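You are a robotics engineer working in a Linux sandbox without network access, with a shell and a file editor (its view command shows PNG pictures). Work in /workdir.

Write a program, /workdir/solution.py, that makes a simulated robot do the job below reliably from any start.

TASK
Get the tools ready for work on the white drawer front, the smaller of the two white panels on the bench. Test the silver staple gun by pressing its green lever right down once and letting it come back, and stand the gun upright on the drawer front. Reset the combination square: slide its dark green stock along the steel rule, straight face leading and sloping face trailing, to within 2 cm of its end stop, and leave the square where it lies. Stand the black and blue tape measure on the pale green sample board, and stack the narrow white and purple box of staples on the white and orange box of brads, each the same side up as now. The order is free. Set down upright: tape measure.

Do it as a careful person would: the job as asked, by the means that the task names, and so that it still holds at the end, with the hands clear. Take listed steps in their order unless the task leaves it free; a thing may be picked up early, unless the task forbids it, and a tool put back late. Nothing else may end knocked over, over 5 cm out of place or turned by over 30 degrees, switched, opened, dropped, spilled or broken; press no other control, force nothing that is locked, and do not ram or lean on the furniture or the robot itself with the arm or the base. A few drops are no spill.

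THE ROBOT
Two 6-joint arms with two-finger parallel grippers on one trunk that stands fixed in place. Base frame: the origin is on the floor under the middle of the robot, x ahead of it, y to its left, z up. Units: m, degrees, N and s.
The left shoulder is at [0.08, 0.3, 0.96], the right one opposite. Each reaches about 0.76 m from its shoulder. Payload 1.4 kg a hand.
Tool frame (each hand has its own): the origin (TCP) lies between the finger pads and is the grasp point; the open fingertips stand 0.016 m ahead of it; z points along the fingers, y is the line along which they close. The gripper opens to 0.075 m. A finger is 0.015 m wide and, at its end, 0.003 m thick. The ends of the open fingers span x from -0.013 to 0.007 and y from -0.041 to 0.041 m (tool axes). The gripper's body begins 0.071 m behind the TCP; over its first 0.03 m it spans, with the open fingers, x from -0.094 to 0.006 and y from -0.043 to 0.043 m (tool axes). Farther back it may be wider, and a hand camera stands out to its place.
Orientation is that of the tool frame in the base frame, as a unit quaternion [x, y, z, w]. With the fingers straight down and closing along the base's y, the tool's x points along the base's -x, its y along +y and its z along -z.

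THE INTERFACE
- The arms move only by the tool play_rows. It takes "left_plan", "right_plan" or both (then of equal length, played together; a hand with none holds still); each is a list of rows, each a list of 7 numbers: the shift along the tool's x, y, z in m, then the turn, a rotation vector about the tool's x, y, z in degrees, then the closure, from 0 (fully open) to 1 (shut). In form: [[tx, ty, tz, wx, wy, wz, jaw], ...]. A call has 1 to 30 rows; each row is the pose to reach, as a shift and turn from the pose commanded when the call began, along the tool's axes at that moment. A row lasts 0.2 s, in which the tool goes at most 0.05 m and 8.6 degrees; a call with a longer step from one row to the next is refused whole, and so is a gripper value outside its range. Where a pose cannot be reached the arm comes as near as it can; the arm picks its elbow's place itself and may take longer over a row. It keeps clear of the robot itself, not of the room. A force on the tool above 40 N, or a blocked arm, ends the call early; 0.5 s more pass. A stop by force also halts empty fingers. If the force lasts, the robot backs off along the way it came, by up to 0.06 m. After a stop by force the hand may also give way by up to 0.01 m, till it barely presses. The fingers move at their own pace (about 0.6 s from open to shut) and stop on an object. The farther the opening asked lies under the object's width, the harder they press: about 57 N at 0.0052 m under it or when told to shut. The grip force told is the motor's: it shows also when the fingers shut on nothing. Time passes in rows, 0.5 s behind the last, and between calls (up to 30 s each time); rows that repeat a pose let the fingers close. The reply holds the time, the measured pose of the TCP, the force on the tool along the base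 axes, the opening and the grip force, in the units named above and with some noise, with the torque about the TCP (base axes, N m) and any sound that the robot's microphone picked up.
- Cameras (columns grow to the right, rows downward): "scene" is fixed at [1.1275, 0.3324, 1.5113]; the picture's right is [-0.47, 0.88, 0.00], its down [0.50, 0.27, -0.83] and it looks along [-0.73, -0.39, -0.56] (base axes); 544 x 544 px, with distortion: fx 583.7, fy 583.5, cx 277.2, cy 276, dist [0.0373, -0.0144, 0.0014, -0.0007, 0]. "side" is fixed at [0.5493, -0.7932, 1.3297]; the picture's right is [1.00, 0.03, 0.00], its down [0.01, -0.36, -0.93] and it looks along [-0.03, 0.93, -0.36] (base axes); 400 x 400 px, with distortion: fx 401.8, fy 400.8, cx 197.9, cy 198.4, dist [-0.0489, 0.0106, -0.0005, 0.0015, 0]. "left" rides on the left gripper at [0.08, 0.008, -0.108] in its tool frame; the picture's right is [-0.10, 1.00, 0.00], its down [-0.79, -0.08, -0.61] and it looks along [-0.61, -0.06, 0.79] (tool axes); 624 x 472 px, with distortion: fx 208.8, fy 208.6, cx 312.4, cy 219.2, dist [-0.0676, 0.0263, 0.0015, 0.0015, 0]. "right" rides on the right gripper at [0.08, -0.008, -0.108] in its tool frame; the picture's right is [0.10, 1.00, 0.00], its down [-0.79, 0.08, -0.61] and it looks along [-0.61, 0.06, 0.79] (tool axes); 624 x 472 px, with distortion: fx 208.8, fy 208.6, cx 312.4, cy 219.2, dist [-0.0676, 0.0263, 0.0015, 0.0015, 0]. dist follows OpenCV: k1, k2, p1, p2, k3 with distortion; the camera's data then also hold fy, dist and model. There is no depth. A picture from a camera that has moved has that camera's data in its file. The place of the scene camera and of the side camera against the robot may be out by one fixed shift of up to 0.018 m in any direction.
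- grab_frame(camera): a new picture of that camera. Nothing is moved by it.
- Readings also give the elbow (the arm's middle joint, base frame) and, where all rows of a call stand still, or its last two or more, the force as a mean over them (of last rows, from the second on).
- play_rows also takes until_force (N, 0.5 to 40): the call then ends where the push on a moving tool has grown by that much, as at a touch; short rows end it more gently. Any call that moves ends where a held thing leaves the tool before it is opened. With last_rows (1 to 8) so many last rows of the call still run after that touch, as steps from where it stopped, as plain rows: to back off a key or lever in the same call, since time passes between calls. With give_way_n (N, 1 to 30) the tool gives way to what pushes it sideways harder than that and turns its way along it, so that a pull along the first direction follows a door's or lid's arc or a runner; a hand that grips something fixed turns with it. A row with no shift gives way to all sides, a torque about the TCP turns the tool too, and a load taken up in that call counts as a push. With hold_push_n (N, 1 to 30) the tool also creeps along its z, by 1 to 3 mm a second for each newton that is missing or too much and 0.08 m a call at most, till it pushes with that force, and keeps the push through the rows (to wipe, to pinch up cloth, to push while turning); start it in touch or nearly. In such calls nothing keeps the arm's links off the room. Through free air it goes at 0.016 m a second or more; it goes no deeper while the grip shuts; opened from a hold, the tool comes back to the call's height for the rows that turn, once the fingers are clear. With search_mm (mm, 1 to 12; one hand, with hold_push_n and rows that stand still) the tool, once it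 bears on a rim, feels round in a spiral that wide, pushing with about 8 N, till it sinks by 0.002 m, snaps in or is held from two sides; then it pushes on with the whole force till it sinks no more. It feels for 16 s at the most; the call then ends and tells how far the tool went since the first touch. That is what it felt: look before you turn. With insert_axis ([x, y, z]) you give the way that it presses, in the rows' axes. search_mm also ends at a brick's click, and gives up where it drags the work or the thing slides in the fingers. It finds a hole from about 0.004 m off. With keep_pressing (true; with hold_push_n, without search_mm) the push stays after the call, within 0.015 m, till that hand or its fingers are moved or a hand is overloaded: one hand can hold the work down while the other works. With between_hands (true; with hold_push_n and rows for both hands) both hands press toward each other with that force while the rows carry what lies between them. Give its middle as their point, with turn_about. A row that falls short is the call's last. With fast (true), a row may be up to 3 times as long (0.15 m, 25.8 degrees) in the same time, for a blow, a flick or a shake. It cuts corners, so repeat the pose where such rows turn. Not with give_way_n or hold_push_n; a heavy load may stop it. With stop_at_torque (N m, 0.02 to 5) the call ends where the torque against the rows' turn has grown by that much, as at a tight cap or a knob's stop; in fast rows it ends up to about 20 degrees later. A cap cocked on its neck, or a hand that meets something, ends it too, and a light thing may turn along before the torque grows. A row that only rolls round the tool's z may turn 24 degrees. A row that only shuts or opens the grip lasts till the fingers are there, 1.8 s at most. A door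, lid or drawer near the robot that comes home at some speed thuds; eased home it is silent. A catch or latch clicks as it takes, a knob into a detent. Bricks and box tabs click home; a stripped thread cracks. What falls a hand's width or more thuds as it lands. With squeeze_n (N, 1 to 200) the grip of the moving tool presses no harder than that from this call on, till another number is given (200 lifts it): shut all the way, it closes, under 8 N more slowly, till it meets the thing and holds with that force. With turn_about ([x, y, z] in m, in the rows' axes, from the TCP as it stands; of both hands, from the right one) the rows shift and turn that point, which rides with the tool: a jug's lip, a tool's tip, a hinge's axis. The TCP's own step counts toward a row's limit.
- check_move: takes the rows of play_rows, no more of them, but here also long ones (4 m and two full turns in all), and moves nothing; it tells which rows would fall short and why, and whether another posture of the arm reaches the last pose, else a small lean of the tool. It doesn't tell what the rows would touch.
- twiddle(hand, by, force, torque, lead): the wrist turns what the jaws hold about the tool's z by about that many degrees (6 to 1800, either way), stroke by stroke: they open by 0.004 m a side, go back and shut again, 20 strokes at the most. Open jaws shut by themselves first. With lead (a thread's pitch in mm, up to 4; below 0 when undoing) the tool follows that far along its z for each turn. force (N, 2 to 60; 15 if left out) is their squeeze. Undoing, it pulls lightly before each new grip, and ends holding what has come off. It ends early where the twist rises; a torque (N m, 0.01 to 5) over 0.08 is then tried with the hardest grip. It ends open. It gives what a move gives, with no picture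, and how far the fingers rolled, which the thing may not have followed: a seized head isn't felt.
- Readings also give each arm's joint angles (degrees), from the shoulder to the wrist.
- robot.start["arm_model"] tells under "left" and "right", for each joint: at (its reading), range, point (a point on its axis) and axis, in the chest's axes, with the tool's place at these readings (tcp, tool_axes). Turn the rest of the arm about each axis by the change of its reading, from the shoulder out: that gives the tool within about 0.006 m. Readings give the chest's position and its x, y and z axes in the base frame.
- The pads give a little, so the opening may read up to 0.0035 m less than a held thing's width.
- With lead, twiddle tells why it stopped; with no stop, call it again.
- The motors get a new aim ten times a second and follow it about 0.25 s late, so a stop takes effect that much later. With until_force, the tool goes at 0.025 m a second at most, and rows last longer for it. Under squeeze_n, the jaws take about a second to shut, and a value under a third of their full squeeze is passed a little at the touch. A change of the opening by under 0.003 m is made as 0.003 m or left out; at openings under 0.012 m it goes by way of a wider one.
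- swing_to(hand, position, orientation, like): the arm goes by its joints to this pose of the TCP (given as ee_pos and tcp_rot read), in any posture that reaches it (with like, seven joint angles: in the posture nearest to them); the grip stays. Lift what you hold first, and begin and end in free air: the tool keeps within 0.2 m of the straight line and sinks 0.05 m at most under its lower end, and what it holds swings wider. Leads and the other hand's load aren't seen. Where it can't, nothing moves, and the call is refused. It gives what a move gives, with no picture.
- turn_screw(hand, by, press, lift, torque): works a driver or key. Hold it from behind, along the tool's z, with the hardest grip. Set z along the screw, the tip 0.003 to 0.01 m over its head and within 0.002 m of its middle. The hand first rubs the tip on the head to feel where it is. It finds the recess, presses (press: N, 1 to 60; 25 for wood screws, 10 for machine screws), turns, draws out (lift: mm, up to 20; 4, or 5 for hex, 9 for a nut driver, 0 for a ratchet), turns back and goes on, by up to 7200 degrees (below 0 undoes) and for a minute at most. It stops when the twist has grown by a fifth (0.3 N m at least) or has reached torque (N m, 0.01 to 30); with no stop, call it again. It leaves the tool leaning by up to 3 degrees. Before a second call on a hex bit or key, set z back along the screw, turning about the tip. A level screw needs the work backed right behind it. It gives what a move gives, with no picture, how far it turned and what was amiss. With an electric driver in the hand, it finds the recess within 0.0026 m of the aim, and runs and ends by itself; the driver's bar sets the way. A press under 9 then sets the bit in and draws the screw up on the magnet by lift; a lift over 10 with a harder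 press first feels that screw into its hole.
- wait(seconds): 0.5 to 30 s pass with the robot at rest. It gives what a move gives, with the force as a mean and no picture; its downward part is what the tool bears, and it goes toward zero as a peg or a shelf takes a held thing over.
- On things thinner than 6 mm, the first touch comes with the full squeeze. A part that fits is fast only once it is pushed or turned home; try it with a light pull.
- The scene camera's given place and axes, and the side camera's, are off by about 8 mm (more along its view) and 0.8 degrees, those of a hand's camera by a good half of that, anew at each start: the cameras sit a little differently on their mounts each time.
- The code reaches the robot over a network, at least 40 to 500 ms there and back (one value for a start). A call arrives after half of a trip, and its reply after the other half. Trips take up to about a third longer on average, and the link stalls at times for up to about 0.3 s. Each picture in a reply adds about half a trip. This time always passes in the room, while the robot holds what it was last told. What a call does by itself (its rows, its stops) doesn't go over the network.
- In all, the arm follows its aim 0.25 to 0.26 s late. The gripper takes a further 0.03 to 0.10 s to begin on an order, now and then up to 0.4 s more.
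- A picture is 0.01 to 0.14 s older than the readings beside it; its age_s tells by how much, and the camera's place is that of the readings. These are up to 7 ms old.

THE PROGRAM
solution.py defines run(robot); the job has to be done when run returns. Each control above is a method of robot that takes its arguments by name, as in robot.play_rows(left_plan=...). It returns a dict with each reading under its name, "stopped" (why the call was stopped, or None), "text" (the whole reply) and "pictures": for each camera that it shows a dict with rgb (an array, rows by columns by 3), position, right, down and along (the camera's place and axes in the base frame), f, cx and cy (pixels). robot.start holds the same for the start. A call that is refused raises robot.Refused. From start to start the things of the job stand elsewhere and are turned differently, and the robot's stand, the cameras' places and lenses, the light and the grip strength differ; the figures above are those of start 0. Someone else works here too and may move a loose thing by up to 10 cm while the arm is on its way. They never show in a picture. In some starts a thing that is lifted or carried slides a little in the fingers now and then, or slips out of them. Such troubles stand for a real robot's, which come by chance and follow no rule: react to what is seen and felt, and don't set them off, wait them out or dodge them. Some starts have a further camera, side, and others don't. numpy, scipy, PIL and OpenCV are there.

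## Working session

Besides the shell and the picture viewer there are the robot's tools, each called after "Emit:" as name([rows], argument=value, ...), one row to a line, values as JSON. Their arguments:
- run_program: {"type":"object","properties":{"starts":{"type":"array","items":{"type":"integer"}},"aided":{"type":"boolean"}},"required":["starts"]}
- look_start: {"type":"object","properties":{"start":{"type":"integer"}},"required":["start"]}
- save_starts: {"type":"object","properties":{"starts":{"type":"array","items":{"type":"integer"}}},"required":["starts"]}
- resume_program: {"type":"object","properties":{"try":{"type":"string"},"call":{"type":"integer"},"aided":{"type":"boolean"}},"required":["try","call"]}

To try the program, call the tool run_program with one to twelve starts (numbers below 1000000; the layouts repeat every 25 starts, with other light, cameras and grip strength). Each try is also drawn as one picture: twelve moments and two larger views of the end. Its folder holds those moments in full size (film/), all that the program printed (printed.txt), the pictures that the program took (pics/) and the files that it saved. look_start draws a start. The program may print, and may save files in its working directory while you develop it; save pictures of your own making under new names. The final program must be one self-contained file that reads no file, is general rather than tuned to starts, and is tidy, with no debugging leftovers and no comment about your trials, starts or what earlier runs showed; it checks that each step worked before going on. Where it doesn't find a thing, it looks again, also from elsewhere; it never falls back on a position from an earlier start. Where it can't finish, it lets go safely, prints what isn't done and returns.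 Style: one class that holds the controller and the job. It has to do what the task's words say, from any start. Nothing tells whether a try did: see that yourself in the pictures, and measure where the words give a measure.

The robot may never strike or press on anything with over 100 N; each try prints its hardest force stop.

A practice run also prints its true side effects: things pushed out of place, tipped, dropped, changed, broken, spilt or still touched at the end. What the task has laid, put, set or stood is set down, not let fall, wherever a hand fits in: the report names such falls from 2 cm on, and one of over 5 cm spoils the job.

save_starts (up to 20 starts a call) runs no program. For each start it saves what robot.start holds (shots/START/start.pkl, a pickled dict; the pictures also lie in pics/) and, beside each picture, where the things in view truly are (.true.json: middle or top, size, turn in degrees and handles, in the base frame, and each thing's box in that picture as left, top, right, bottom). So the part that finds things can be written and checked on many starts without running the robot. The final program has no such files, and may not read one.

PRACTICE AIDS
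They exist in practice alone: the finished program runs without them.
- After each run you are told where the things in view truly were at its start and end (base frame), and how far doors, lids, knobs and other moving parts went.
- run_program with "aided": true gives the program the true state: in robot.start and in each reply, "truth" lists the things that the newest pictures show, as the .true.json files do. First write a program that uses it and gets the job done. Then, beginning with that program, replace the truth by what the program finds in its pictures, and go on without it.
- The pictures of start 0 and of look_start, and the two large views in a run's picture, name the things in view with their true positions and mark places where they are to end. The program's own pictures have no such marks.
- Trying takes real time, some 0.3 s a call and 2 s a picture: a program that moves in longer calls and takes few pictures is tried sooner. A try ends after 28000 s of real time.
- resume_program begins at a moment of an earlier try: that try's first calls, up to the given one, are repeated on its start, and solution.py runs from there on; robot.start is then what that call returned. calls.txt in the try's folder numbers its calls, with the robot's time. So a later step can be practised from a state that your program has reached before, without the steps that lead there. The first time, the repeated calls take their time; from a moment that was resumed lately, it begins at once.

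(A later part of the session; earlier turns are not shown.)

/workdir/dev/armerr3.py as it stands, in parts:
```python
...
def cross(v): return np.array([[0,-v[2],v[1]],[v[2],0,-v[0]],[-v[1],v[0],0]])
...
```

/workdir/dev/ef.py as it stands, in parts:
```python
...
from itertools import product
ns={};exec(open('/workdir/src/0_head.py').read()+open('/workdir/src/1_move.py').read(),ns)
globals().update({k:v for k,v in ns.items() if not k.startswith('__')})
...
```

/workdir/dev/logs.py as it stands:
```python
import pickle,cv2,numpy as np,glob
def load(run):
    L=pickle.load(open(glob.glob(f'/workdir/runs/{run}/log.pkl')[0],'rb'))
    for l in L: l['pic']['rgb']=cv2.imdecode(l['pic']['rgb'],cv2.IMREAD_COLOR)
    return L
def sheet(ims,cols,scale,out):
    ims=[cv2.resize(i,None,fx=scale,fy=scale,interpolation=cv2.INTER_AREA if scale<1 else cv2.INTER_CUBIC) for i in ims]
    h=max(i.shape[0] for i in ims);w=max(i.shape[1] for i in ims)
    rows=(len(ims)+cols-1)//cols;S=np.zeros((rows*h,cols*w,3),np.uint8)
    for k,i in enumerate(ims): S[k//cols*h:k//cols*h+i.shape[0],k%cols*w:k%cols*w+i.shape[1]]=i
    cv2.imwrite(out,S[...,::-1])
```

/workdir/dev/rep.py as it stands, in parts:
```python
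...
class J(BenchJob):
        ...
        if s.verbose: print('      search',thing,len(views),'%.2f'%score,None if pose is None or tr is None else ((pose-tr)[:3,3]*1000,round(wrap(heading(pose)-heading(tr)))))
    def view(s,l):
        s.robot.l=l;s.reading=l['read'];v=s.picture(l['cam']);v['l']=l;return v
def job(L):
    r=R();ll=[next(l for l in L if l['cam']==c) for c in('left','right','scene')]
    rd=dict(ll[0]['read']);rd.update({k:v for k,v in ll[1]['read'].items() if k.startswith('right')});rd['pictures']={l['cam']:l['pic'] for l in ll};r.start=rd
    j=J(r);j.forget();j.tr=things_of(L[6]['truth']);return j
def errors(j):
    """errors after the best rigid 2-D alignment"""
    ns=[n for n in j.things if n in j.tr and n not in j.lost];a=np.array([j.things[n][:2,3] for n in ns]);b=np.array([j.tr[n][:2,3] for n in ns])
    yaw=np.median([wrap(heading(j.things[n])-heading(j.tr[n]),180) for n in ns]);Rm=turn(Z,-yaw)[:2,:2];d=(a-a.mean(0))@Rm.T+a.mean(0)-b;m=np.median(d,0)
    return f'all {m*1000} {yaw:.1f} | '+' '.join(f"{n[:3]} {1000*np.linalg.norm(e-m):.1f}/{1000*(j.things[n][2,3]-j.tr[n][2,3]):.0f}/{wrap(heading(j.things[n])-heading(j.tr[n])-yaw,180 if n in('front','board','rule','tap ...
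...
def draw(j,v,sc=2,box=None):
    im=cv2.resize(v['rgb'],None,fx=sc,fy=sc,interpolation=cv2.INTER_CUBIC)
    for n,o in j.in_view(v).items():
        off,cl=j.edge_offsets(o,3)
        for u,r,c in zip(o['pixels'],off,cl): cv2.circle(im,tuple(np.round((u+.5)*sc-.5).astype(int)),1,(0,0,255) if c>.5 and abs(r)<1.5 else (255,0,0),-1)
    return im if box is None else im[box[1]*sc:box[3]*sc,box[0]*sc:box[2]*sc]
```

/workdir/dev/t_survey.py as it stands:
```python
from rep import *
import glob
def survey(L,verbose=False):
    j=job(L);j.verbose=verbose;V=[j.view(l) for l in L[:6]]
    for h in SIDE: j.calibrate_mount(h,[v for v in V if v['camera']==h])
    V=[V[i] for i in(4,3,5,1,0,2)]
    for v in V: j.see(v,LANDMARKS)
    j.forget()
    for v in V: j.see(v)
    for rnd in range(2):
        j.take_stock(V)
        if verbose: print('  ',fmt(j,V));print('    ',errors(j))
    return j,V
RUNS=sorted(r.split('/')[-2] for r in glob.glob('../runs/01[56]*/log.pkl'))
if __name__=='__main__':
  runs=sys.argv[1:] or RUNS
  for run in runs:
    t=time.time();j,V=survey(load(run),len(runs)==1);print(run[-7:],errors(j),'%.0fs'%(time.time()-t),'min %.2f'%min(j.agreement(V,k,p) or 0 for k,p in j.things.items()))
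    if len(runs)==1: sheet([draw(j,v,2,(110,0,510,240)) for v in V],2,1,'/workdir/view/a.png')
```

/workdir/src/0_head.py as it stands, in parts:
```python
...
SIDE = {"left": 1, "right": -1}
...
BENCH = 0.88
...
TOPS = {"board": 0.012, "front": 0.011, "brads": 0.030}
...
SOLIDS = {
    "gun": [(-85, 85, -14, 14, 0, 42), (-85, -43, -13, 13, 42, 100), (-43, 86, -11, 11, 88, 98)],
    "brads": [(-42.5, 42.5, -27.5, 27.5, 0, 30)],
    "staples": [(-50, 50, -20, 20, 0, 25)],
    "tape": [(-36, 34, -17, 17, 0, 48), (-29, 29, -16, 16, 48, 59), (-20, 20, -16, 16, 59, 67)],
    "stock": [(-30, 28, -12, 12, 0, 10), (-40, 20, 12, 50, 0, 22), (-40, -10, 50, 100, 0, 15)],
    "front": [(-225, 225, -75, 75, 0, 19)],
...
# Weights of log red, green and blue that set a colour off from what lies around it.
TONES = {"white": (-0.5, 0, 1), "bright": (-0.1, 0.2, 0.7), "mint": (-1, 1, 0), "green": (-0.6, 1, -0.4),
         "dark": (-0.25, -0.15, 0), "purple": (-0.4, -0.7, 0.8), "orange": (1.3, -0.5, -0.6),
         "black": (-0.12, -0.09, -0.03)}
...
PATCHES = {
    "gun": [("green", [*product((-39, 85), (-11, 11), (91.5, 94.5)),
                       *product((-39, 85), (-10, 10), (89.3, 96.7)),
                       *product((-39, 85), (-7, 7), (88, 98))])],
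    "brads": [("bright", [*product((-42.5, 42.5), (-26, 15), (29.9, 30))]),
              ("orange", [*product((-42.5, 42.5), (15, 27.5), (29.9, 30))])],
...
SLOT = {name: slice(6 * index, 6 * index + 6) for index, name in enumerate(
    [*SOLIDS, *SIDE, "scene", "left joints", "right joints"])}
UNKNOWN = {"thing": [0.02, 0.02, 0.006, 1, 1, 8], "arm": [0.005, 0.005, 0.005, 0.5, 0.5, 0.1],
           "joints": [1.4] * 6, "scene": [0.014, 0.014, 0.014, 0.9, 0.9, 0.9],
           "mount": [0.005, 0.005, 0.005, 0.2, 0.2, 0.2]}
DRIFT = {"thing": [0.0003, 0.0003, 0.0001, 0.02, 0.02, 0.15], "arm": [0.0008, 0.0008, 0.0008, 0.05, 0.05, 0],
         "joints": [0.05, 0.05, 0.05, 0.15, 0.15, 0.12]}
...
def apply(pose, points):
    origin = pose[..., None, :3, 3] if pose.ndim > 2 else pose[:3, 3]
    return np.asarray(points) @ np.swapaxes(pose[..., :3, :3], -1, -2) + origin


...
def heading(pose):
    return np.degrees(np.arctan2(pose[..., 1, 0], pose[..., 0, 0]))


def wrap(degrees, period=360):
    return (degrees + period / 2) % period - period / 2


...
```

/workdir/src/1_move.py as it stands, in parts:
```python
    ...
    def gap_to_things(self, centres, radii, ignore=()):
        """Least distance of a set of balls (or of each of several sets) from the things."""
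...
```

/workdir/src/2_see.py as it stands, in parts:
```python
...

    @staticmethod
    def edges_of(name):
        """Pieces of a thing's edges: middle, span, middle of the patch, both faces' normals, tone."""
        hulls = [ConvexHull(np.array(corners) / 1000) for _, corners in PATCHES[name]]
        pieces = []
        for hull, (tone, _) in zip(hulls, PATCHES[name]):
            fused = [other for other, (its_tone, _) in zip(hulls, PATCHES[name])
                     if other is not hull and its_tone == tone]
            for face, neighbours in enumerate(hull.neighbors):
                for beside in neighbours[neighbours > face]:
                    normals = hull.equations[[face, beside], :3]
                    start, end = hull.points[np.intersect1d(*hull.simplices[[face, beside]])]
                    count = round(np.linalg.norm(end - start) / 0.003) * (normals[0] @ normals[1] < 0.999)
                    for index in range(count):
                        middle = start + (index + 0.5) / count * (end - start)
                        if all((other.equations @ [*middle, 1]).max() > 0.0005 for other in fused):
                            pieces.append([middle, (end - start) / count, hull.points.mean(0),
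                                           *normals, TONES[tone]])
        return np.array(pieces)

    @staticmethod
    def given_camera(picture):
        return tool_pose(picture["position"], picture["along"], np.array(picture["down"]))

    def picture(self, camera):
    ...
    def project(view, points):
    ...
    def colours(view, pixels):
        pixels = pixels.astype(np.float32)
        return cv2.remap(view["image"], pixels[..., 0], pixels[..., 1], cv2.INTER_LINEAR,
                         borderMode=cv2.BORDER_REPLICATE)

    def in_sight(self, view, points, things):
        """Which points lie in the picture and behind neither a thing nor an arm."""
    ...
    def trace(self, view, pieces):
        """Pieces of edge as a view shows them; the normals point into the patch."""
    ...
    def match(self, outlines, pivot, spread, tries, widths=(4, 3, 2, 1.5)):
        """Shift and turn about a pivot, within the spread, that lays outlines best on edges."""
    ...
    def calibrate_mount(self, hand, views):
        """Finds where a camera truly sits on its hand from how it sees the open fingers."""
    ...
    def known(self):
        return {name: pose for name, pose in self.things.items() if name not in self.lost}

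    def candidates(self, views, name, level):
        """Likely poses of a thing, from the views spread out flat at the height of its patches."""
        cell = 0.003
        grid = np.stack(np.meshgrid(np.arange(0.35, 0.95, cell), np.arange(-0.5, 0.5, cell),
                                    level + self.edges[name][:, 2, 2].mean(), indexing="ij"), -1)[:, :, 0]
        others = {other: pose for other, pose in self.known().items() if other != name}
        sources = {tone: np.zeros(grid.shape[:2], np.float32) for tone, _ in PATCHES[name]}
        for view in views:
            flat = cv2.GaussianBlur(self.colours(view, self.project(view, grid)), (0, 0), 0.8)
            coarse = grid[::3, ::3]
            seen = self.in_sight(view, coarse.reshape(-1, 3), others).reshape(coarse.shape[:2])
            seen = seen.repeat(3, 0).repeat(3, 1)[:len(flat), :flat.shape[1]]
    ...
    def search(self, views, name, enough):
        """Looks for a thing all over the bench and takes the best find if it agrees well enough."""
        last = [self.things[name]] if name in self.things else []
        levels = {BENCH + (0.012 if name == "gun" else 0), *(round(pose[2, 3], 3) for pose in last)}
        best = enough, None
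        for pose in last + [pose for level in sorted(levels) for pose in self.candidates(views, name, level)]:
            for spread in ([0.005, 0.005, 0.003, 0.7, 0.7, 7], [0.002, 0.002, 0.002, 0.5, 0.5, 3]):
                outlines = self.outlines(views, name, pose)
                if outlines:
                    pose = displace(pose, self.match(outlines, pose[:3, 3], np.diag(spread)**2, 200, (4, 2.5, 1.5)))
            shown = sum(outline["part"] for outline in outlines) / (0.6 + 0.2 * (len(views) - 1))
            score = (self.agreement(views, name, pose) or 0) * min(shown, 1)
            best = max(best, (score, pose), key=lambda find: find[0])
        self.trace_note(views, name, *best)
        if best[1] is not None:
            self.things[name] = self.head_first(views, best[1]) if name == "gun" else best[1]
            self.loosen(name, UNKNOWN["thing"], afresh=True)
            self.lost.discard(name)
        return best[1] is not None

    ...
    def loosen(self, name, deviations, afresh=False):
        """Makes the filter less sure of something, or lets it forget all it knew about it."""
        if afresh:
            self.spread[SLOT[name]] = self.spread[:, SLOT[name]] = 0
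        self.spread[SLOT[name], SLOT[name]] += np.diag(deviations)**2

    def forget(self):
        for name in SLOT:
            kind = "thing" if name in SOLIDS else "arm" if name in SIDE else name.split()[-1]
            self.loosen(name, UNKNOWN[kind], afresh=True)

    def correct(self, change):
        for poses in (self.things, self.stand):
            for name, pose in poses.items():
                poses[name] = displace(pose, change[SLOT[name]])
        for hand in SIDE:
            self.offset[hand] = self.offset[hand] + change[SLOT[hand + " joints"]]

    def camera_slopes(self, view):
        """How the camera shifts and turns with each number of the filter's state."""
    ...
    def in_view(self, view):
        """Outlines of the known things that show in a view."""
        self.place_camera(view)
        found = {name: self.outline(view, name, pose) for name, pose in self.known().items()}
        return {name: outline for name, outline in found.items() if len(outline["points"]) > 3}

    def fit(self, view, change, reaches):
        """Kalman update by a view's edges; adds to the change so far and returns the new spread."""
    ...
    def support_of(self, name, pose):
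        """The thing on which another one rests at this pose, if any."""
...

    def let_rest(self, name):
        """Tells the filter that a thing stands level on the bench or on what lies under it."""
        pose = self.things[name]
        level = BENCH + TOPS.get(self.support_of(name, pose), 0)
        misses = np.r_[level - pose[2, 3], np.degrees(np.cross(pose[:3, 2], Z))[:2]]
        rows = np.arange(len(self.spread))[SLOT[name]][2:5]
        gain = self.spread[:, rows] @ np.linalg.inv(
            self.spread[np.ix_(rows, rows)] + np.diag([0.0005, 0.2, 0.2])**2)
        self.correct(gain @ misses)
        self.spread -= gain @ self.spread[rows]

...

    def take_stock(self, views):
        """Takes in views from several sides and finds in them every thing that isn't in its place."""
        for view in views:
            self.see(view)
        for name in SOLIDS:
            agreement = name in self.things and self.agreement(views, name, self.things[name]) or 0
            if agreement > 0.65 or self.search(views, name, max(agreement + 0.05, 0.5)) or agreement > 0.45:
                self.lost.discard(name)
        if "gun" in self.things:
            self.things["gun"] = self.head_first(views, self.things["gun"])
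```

View /workdir/view/a.png

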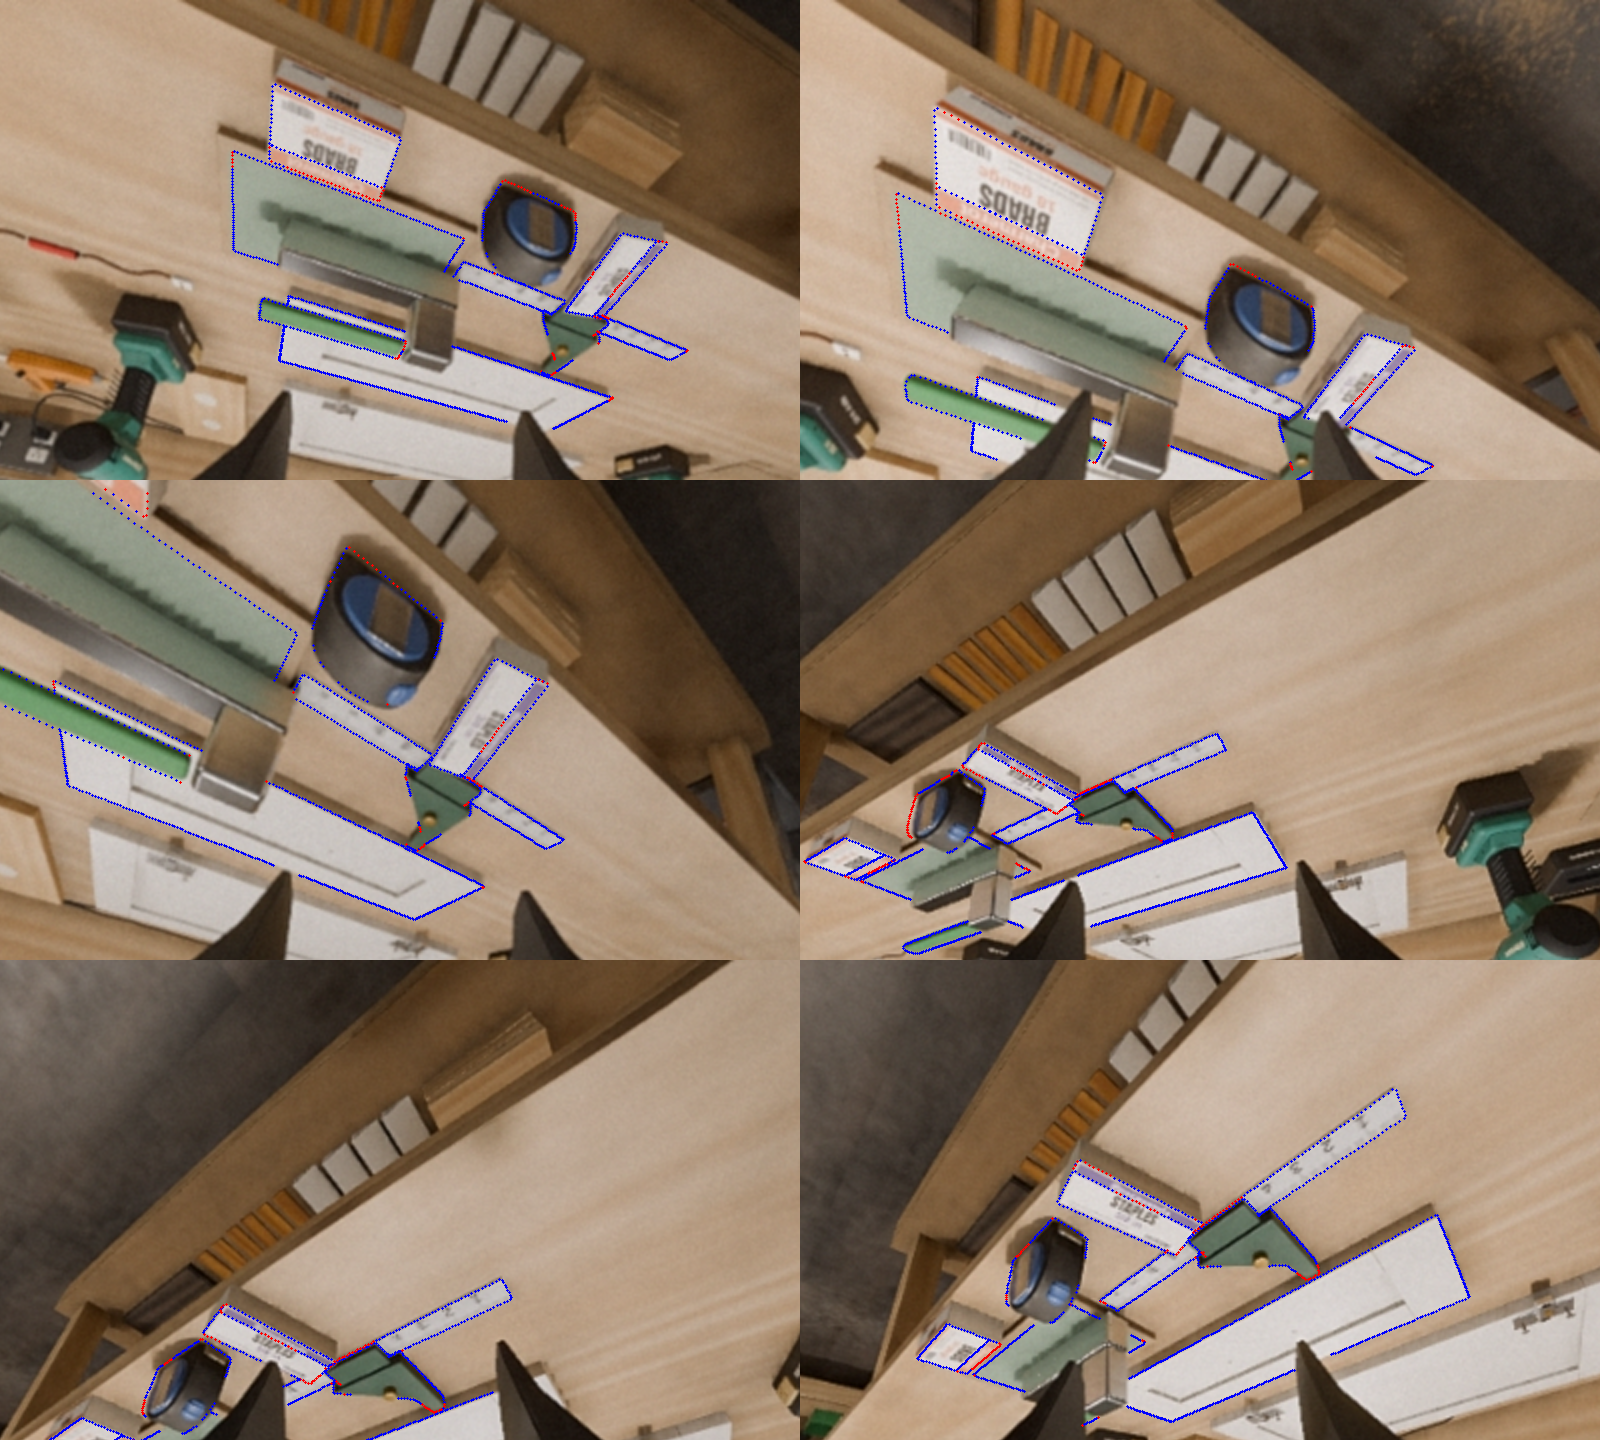

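```bash
cd /workdir; python - <<'E'
s=open('src/2_see.py').read()
a=s.index('    def let_rest');b=s.index('    def take_stock')
s=s[:a]+'''    def let_rest(self, name, change):
        """Makes the filter expect a thing to stand level on the bench or on what lies under it."""
        pose, rows = self.things[name], np.arange(len(change))[SLOT[name]][2:5]
        support = self.support_of(name, pose) or ("board" if name == "gun" and "board" not in self.things else None)
        change[rows] = pose[2, 3] - BENCH - TOPS.get(support, 0), *np.degrees(np.cross(Z, pose[:3, 2]))[:2]
        self.spread[rows] = self.spread[:, rows] = 0
        self.spread[rows, rows] = np.square(UNKNOWN["thing"][2:5])

    def see(self, view, seek=()):
        """Takes in a view; things that aren't where they were count as lost unless they are sought."""
        name, change = view["camera"], np.zeros(len(self.spread))
        for thing in self.things:
            self.loosen(thing, DRIFT["thing"])
            self.let_rest(thing, change)
        if name in SIDE:
            self.loosen(name, DRIFT["arm"])
            self.loosen(name + " joints", DRIFT["joints"])
        outlines = self.in_view(view)
        slopes = self.camera_slopes(view)
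        spread = slopes.T @ self.spread @ slopes
        if outlines and np.trace(spread[3:, 3:]) > 3 and np.mean(
                [self.agreement([view], thing, self.things[thing]) or 0 for thing in outlines]) < 0.45:
            sway = self.match(list(outlines.values()), view["pose"][:3, 3], 1.5 * spread, 2500, (6, 4, 3, 2))
            step = -self.spread @ slopes @ np.linalg.solve(spread, sway)
            self.correct(step)
            change += step
        self.fit(view, change, (8, 5, 3))
        for thing, pose in self.known().items():
            agreement = self.agreement([view], thing, pose)
            if agreement is not None and agreement < 0.3:
                self.lost.add(thing)
        for thing in seek:
            if thing in self.lost and self.search([view], thing, 0.75):
                change[SLOT[thing]] = 0
                self.let_rest(thing, change)
        self.spread = self.fit(view, change, (4, 3, 2))

'''+s[b:]
open('src/2_see.py','w').write(s)
s=open('src/0_head.py').read()
s=s.replace('"thing": [0.02, 0.02, 0.006, 1, 1, 8]','"thing": [0.02, 0.02, 0.0003, 0.1, 0.1, 8]').replace('"thing": [0.0003, 0.0003, 0.0001, 0.02, 0.02, 0.15]','"thing": [0.0003, 0.0003, 0, 0, 0, 0.15]')
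open('src/0_head.py','w').write(s)
E
cd dev; python t_survey.py
```

```text
_start0 all [-0.2 -0.8] -0.3 | gun 3.8/-0/0.2 sta 1.2/1/0.0 fro 3.9/0/0.1 sto 0.6/0/-0.0 bra 235.2/-3/-8.2 tap 1.1/0/-1.3 boa 1.0/0/-0.0 rul 0.9/-0/0.2 lost  11s min 0.61
_start7 all [-1.8  0.3] 0.3 | gun 4.1/-0/0.0 fro 5.3/-0/0.3 sta 3.2/1/-0.9 bra 248.4/-6/-168.2 tap 0.2/0/0.4 sto 0.3/0/-0.1 boa 1.3/-0/-0.6 lost {'rule'} 15s min 0.51
_start1 all [-7.9  3.5] 0.8 | gun 2.7/-0/0.1 sta 0.9/0/-0.2 sto 0.8/0/0.0 fro 2.6/-0/-0.0 tap 0.8/0/0.1 boa 0.6/0/-0.1 rul 0.7/-0/0.2 lost {'brads'} 8s min 0.69
start13 all [ 0.3 -1.8] -0.1 | gun 2.9/-0/0.0 sta 1.6/0/-0.0 fro 2.3/-0/-0.1 sto 1.0/0/-0.2 bra 9.7/0/-179.7 tap 0.4/0/0.3 boa 0.6/-0/0.0 rul 1.4/0/-0.0 lost  11s min 0.60
start15 all [-5.5  4. ] 0.8 | gun 2.0/-0/0.0 sta 2.4/0/0.3 sto 1.1/0/-0.8 fro 3.3/-0/0.2 bra 313.2/-7/-101.0 boa 1.5/-0/-0.3 rul 1.1/0/-0.3 lost {'tape'} 9s min 0.54
start18 all [-1.5  1.9] 0.2 | gun 3.7/-0/0.4 sto 2.3/-0/-0.6 fro 3.2/-0/0.0 sta 0.8/0/0.2 tap 1.6/0/-1.0 boa 1.6/-0/-0.1 rul 0.7/-0/0.0 lost {'brads'} 10s min 0.65
start19 all [ 2.2 -0.7] -0.1 | gun 4.7/-0/0.1 sta 2.3/1/-0.6 sto 0.1/0/-0.0 fro 3.9/-0/0.6 bra 283.4/-4/169.0 tap 1.2/0/-0.4 boa 1.2/1/0.1 rul 0.3/-1/0.0 lost  11s min 0.69
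_start2 all [2.9 0.2] 0.3 | gun 3.4/-0/0.3 sta 0.7/0/-0.5 sto 1.0/0/-0.2 fro 3.0/-0/-0.0 bra 232.5/-5/28.4 tap 0.3/0/0.6 boa 1.1/-0/-0.0 rul 1.0/-0/0.0 lost  11s min 0.60
start20 all [-3.9 -2.1] 0.1 | gun 4.3/-0/-0.1 sta 1.2/-0/0.5 fro 3.1/-0/-0.0 sto 1.9/0/-0.2 bra 0.3/0/0.1 tap 0.6/-0/1.0 boa 0.5/1/0.0 rul 1.1/-0/-0.0 lost  10s min 0.78
_start3 all [-3.3  5.9] 0.3 | gun 5.8/-0/0.3 sta 2.8/1/-0.9 fro 4.7/0/0.6 bra 264.6/-6/103.3 tap 1.5/-0/-0.3 sto 0.3/0/-0.2 boa 1.8/-0/0.2 rul 1.9/-0/0.4 lost  13s min 0.61
_start5 all [-1.4 -3.2] -0.5 | gun 3.0/-0/0.1 sta 0.6/0/-0.0 sto 1.0/0/-0.1 fro 2.5/0/-0.2 bra 0.7/0/0.4 tap 1.1/0/-0.5 boa 0.4/0/0.0 rul 0.7/-0/0.2 lost  12s min 0.77
_start8 all [-1.6  6.1] 0.9 | gun 3.3/0/0.4 sta 1.2/0/0.3 sto 0.6/0/-0.2 fro 3.8/-0/-0.1 bra 1.3/-0/0.7 tap 1.0/-0/-0.5 boa 0.8/-0/-0.1 rul 1.0/-0/0.1 lost  11s min 0.72
_start9 all [2.3 1.1] 0.3 | gun 3.8/-0/0.0 sta 1.1/0/0.4 fro 3.6/0/0.3 sto 1.2/0/-0.3 tap 0.6/0/-0.3 boa 1.0/-0/-0.0 rul 1.1/-0/0.2 bra 282.2/-7/173.2 lost  11s min 0.51
```

```bash
cd /workdir/dev; cat > t_b.py <<'E'
from t_survey import *
ims=[]
for run in('015_start0','016_start18','015_start7'):
    L=load(run);j=job(L);V=[j.view(l) for l in L[:6]]
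    for h in SIDE: j.calibrate_mount(h,[v for v in V if v['camera']==h])
    V=[V[i] for i in(4,3,5,1,0,2)]
    for v in V: j.see(v,LANDMARKS)
    j.forget()
    for v in V+V: j.see(v)
    print(run,{n:((p-j.tr[n])[:2,3]*1000).round(1).tolist() for n,p in j.things.items()})
    tr=j.tr['brads'];print([ (np.round((p-tr)[:2,3]*1000).tolist(),round(wrap(heading(p)-heading(tr)))) for p in j.candidates(V,'brads',BENCH)])
    grid=np.stack(np.meshgrid(np.arange(0.35,0.8,.0015),np.arange(-.5,.3,.0015),BENCH+.03,indexing='ij'),-1)[:,:,0]
    fl=[(np.exp(j.colours(v,j.project(v,grid)))-12)*j.in_sight(v,grid.reshape(-1,3),{}).reshape(grid.shape[:2])[...,None] for v in V]
    ims+=[fl[0].clip(0,255).astype(np.uint8),fl[1].clip(0,255).astype(np.uint8),(np.sum(fl,0)/np.maximum(np.sum(np.array(fl)>0,0),1)).clip(0,255).astype(np.uint8)]
sheet(ims,3,1,'/workdir/view/a.png')
E
python t_b.py
```

```text
015_start0 {'gun': [2.3, -2.9], 'staples': [-1.4, -1.4], 'front': [-4.4, -3.3], 'stock': [0.2, -1.9]}
[([4.0, -1.0], -2), ([-5.0, -1.0], -178), ([22.0, 20.0], 78), ([31.0, 221.0], -10), ([16.0, 218.0], 174), ([46.0, 200.0], 78), ([34.0, 245.0], -10), ([22.0, 248.0], 174), ([13.0, 263.0], 78)]
016_start18 {'gun': [2.4, -0.8], 'stock': [0.6, 2.6], 'front': [-4.3, 2.5]}
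[([4.0, 1.0], -2), ([-5.0, 1.0], -178), ([22.0, 22.0], -74), ([43.0, 76.0], -178), ([28.0, 55.0], 150), ([22.0, 76.0], -90), ([1.0, 64.0], -2), ([-20.0, 61.0], -162), ([19.0, 43.0], 110)]
015_start7 {'gun': [1.8, -2.0], 'front': [-7.0, 0.4], 'staples': [-3.9, 0.1]}
[([-7.0, -2.0], -178), ([2.0, -2.0], -2), ([14.0, 13.0], -90), ([17.0, 244.0], -170), ([29.0, 250.0], 6), ([26.0, 226.0], -138), ([-25.0, 229.0], 6), ([-37.0, 235.0], -178), ([-22.0, 208.0], 38)]
```

View /workdir/view/a.png

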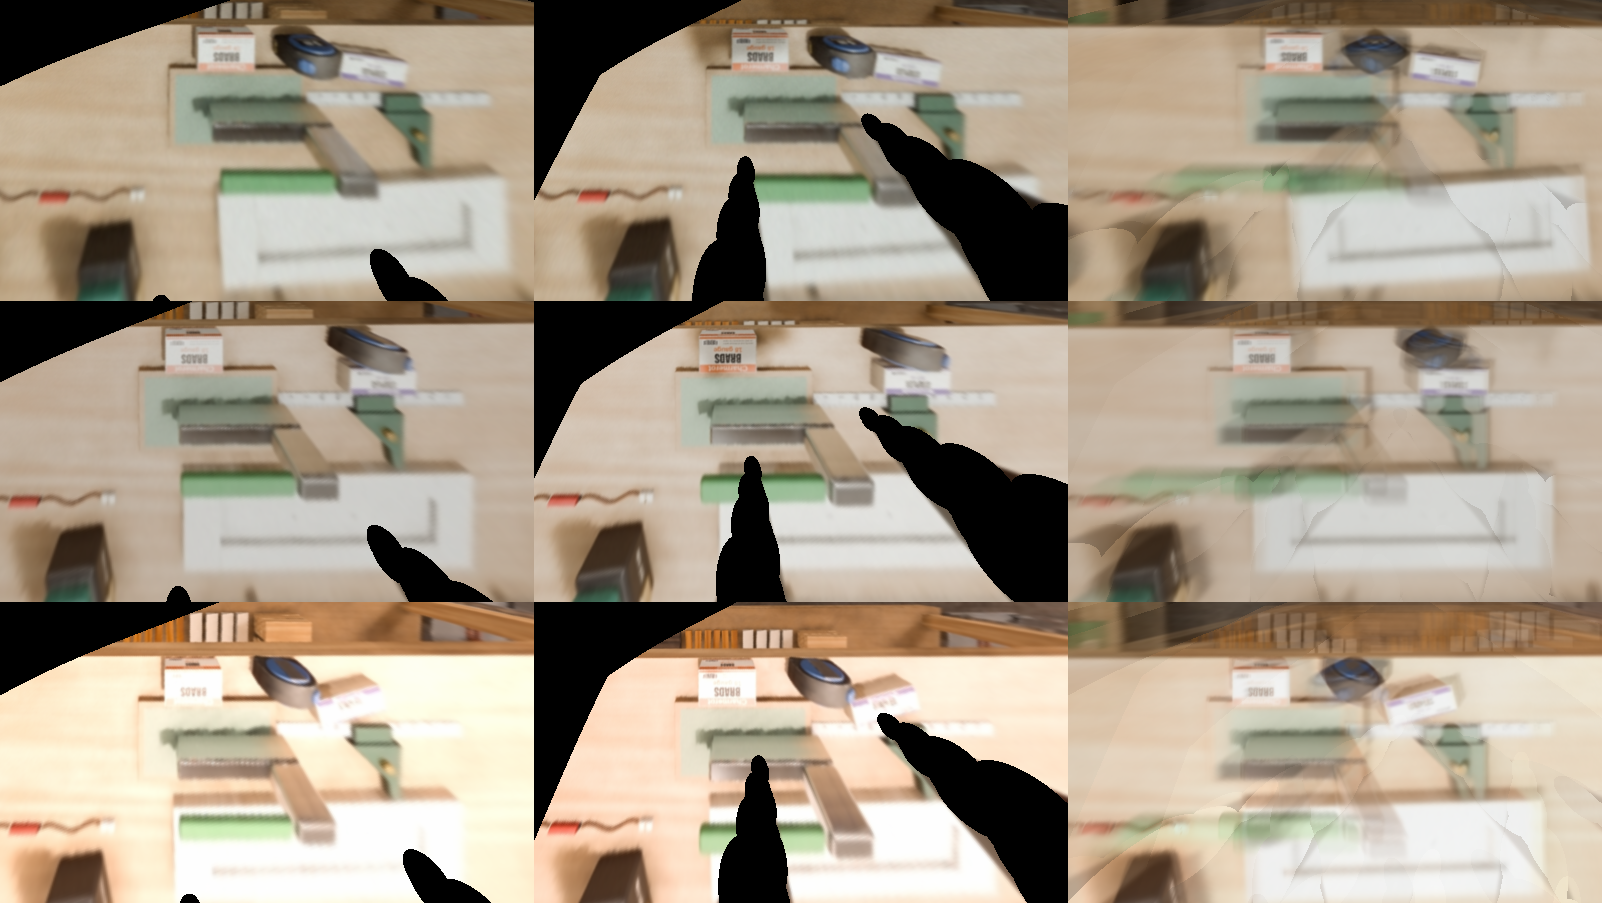

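```bash
cd /workdir; python - <<'E'
s=open('src/2_see.py').read()
a=s.index('        hulls = [ConvexHull');b=s.index('    @staticmethod\n    def given_camera')
s=s[:a]+'''        hulls = [ConvexHull(np.array(corners) / 1000) for _, corners in PATCHES[name]]
        pieces = []
        for hull, (tone, _) in zip(hulls, PATCHES[name]):
            for face, neighbours in enumerate(hull.neighbors):
                for beside in neighbours[neighbours > face]:
                    normals = hull.equations[[face, beside], :3]
                    start, end = hull.points[np.intersect1d(*hull.simplices[[face, beside]])]
                    count = round(np.linalg.norm(end - start) / 0.003) * (normals[0] @ normals[1] < 0.999)
                    for index in range(count):
                        middle = start + (index + 0.5) / count * (end - start)
                        outside = [(other.equations @ [*middle, 1]).max() > 0.0005 for other in hulls]
                        if tone != PATCHES[name][0][0]:  # of a stripe only the edge across the label counts
                            wanted = (1000 * abs(middle[:2]) + 1 < SOLIDS[name][0][1:4:2]).all()
                        else:
                            wanted = name != "stock" or sum(outside) == len(hulls) - 1
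                        if wanted:
                            pieces.append([middle, (end - start) / count, hull.points.mean(0),
                                           *normals, TONES[tone]])
        return np.array(pieces)

'''+s[b:]
s=s.replace("np.arange(0.35, 0.95, cell)","np.arange(0.35, 0.95 if name in (\"gun\", \"front\") else 0.7, cell)")
s=s.replace('''            score = (self.agreement(views, name, pose) or 0) * min(shown, 1)
''','''            score = (self.agreement(views, name, pose) or 0) * min(shown, 1)
            core = apply(pose, self.edges[name][:, 2].mean(0) * [1, 1, 0.6])[None]
            if self.gap_to_things(core, 0, {name, "bench", *self.lost}) < 0.0005:
                score = 0
            self.cand_note(name, pose, score)
''')
open('src/2_see.py','w').write(s)
s=open('src/0_head.py').read()
s=s.replace('''("bright", [*product((-42.5, 42.5), (-26, 15), (29.9, 30))])''','''("bright", [*product((-42.5, 42.5), (-27.5, 27.5), (29.9, 30))])''')
s=s.replace('"bright": (-0.1, 0.2, 0.7)','"bright": (0.3, 0.3, 0.4)').replace('"purple": (-0.4, -0.7, 0.8), "orange": (1.3, -0.5, -0.6)','"purple": (-0.4, -0.8, 0.5), "orange": (0.8, -0.5, -0.8)')
s=s.replace('''    "brads": [(-42.5, 42.5, -27.5, 27.5, 0, 30)],
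    "staples": [(-50, 50, -20, 20, 0, 25)],
''','''    "staples": [(-50, 50, -20, 20, 0, 25)],
    "brads": [(-42.5, 42.5, -27.5, 27.5, 0, 30)],
''')
open('src/0_head.py','w').write(s)
s=open('dev/rep.py').read()
s=s.replace("    def view(s,l):","""    watch=()
    def cand_note(s,n,pose,score):
        if n in s.watch: print('         cand',n,((pose-s.tr[n])[:3,3]*1000).round(),round(wrap(heading(pose)-heading(s.tr[n]))),'%.2f'%score)
    def view(s,l):""")
open('dev/rep.py','w').write(s)
E
cd dev; python t_survey.py
```

```text
_start0 all [-1.2 -2.9] -0.3 | gun 3.3/-0/0.0 sta 0.6/0/-0.4 fro 3.5/-0/-0.0 sto 1.1/0/-0.1 bra 0.4/0/0.2 tap 0.3/1/0.4 boa 0.2/0/-0.2 rul 0.6/-0/0.1 lost  8s min 0.71
_start7 all [-3.1 -0.4] 0.2 | gun 4.2/-0/-0.1 fro 3.9/0/0.2 sta 1.0/-0/-0.4 bra 0.1/-0/-179.9 tap 1.4/0/0.2 sto 1.7/0/-0.1 boa 10.8/-0/0.0 lost {'rule'} 12s min 0.54
_start1 all [-8.3  3.3] 0.8 | gun 2.6/-0/0.1 sta 0.7/0/-0.1 sto 0.8/-0/0.0 fro 2.8/-0/-0.0 bra 0.3/0/0.0 tap 0.7/0/0.8 boa 0.5/0/-0.1 rul 2.6/-2/-0.8 lost  8s min 0.64
start13 all [-0.2 -2.2] -0.2 | gun 2.5/-0/0.0 sta 1.3/-0/-0.0 fro 2.6/-0/-0.1 sto 0.9/0/-0.1 bra 0.1/0/0.5 tap 0.4/0/0.3 boa 0.2/0/0.1 lost {'rule'} 9s min 0.75
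start15 all [-6.8  1.8] 0.3 | gun 1.8/-0/0.3 fro 2.9/-0/0.6 sta 1.0/0/0.0 sto 0.8/0/-0.5 bra 0.6/-0/0.0 boa 0.0/-0/-0.0 rul 14.5/-3/-0.1 lost {'tape'} 9s min 0.69
start18 all [-1.4  2.4] 0.3 | gun 3.5/-0/0.4 sto 2.4/-0/-0.5 fro 3.1/-0/0.0 sta 1.1/0/-0.0 bra 12.4/0/-179.8 tap 2.1/0/-1.2 boa 1.3/-0/-0.1 rul 0.9/-0/0.0 lost  9s min 0.66
start19 all [ 2.  -2.3] -0.2 | gun 3.4/-0/-0.0 sto 0.4/0/-0.1 fro 4.2/-0/0.4 sta 2.6/0/-0.0 bra 1.1/-0/-179.7 tap 0.4/0/-0.6 boa 0.7/0/0.0 rul 3.5/-4/0.0 lost  10s min 0.75
_start2 all [ 2.2 -1. ] 0.1 | gun 2.7/-0/0.3 sta 1.2/0/-0.0 sto 1.0/0/-0.1 fro 3.1/-0/-0.0 bra 0.2/-0/0.0 tap 0.1/0/0.5 boa 0.4/-0/-0.0 rul 27.4/-2/0.0 lost  9s min 0.75
start20 all [-3.6 -0.1] 0.2 | gun 4.0/-0/-0.1 sta 1.2/0/0.6 fro 3.4/0/-0.0 sto 1.7/0/-0.2 bra 0.1/0/0.2 tap 0.9/-0/1.0 boa 0.4/-0/-0.2 rul 23.5/-0/0.0 lost  8s min 0.72
_start3 all [-3.9  3.9] 0.4 | gun 4.2/-0/-0.1 sta 1.9/-0/-0.0 fro 4.8/0/0.3 sto 0.5/0/-0.3 bra 0.7/0/0.1 tap 0.3/-0/-0.0 boa 0.4/0/0.0 rul 2.5/-3/0.0 lost  9s min 0.82
_start5 all [-1.7 -2.9] -0.4 | gun 2.6/-0/0.1 sta 0.7/0/-0.0 fro 2.8/0/-0.2 sto 0.9/0/-0.1 bra 0.2/0/0.2 tap 0.9/0/-0.7 boa 0.2/0/0.0 rul 0.7/-0/0.2 lost  11s min 0.79
_start8 all [-1.5  4.2] 0.8 | gun 3.0/0/0.5 sta 0.9/0/0.2 fro 3.6/-0/-0.1 sto 0.8/0/-0.2 bra 0.4/-0/0.5 tap 1.2/-0/-0.6 boa 0.6/-0/-0.1 rul 0.9/-0/0.1 lost  12s min 0.72
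_start9 all [ 1.9 -1.5] 0.1 | gun 3.6/-0/-0.1 sta 0.7/0/0.3 fro 3.1/0/0.2 sto 1.9/0/-0.4 bra 0.1/-0/-179.9 tap 0.9/0/-0.3 boa 0.4/-0/-0.1 rul 0.8/-0/0.1 lost  13s min 0.77
```

```bash
cd /workdir; python - <<'E'
s=open('src/2_see.py').read()
s=s.replace('''            core = apply(pose, self.edges[name][:, 2].mean(0) * [1, 1, 0.6])[None]
            if self.gap_to_things(core, 0, {name, "bench", *self.lost}) < 0.0005:
''','''            core = apply(pose, [[0, 0, 0.015]])
            if name != "rule" and self.gap_to_things(core, 0, {name, "bench", "front", "gun", *self.lost}) < 0.0005:
''')
open('src/2_see.py','w').write(s)
E
cd dev; cat > t_b.py <<'E'
from t_survey import *
for run,w in(('016_start18',('brads',)),('016_start15',('tape',)),('015_start7',('board','rule'))):
    J.watch=w;print(run);j,V=survey(load(run));print(errors(j))
    for n in w: print(n,'per view',[j.agreement([v],n,j.things[n]) for v in V] if n in j.things else None)
    if run=='016_start15': ims=[draw(j,v,2,(110,0,510,240)) for v in V[:2]]
sheet(ims+[draw(j,v,2,(110,0,510,240)) for v in V[1:5]],2,1,'/workdir/view/a.png')
E
python t_b.py | cut -c1-200 | awk '/cand/{c++; if($NF<0.35) next} {print}'
```

```text
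016_start18
         cand brads [ 2. -1. -0.] 0 0.54
         cand brads [-13.  -1.   2.] 180 0.62
         cand brads [-29.   1.   3.] -179 0.39
all [-1.4  1.6] 0.2 | gun 3.5/-0/0.4 sto 2.4/-0/-0.5 fro 3.1/-0/0.0 sta 1.1/0/-0.0 bra 12.4/0/-179.8 tap 2.1/0/-1.2 boa 1.3/-0/-0.1 rul 0.9/-0/0.0 lost 
brads per view [np.float64(0.8076929839294795), np.float64(0.48182613495348237), None, np.float64(0.6397829197527215), np.float64(0.7505472088784374), np.float64(0.7161382874431044)]
016_start15
         cand tape [-4.  2.  3.] 42 0.37
all [-6.8  1.4] 0.3 | gun 2.1/-0/0.3 fro 2.5/-0/0.5 sta 0.4/0/0.0 sto 1.2/0/-0.5 bra 0.4/-0/-0.0 boa 0.5/-0/-0.0 rul 0.2/-0/0.1 lost {'tape'}
tape per view None
015_start7
         cand board [-1. -2.  1.] 0 0.51
         cand board [-11.  -0.   0.] 1 0.48
         cand board [-0. -2. -1.] 0 0.50
all [-3.1 -0.4] 0.2 | gun 4.2/-0/-0.1 fro 3.9/0/0.2 sta 1.0/-0/-0.4 bra 0.1/-0/-179.9 tap 1.4/0/0.2 sto 1.7/0/-0.1 boa 10.8/-0/0.0 lost {'rule'}
board per view [np.float64(0.4509242544878752), np.float64(0.6651717315776836), np.float64(0.38579975113550974), np.float64(0.6371084623205397), None, np.float64(0.7103725134043)]
rule per view None
```

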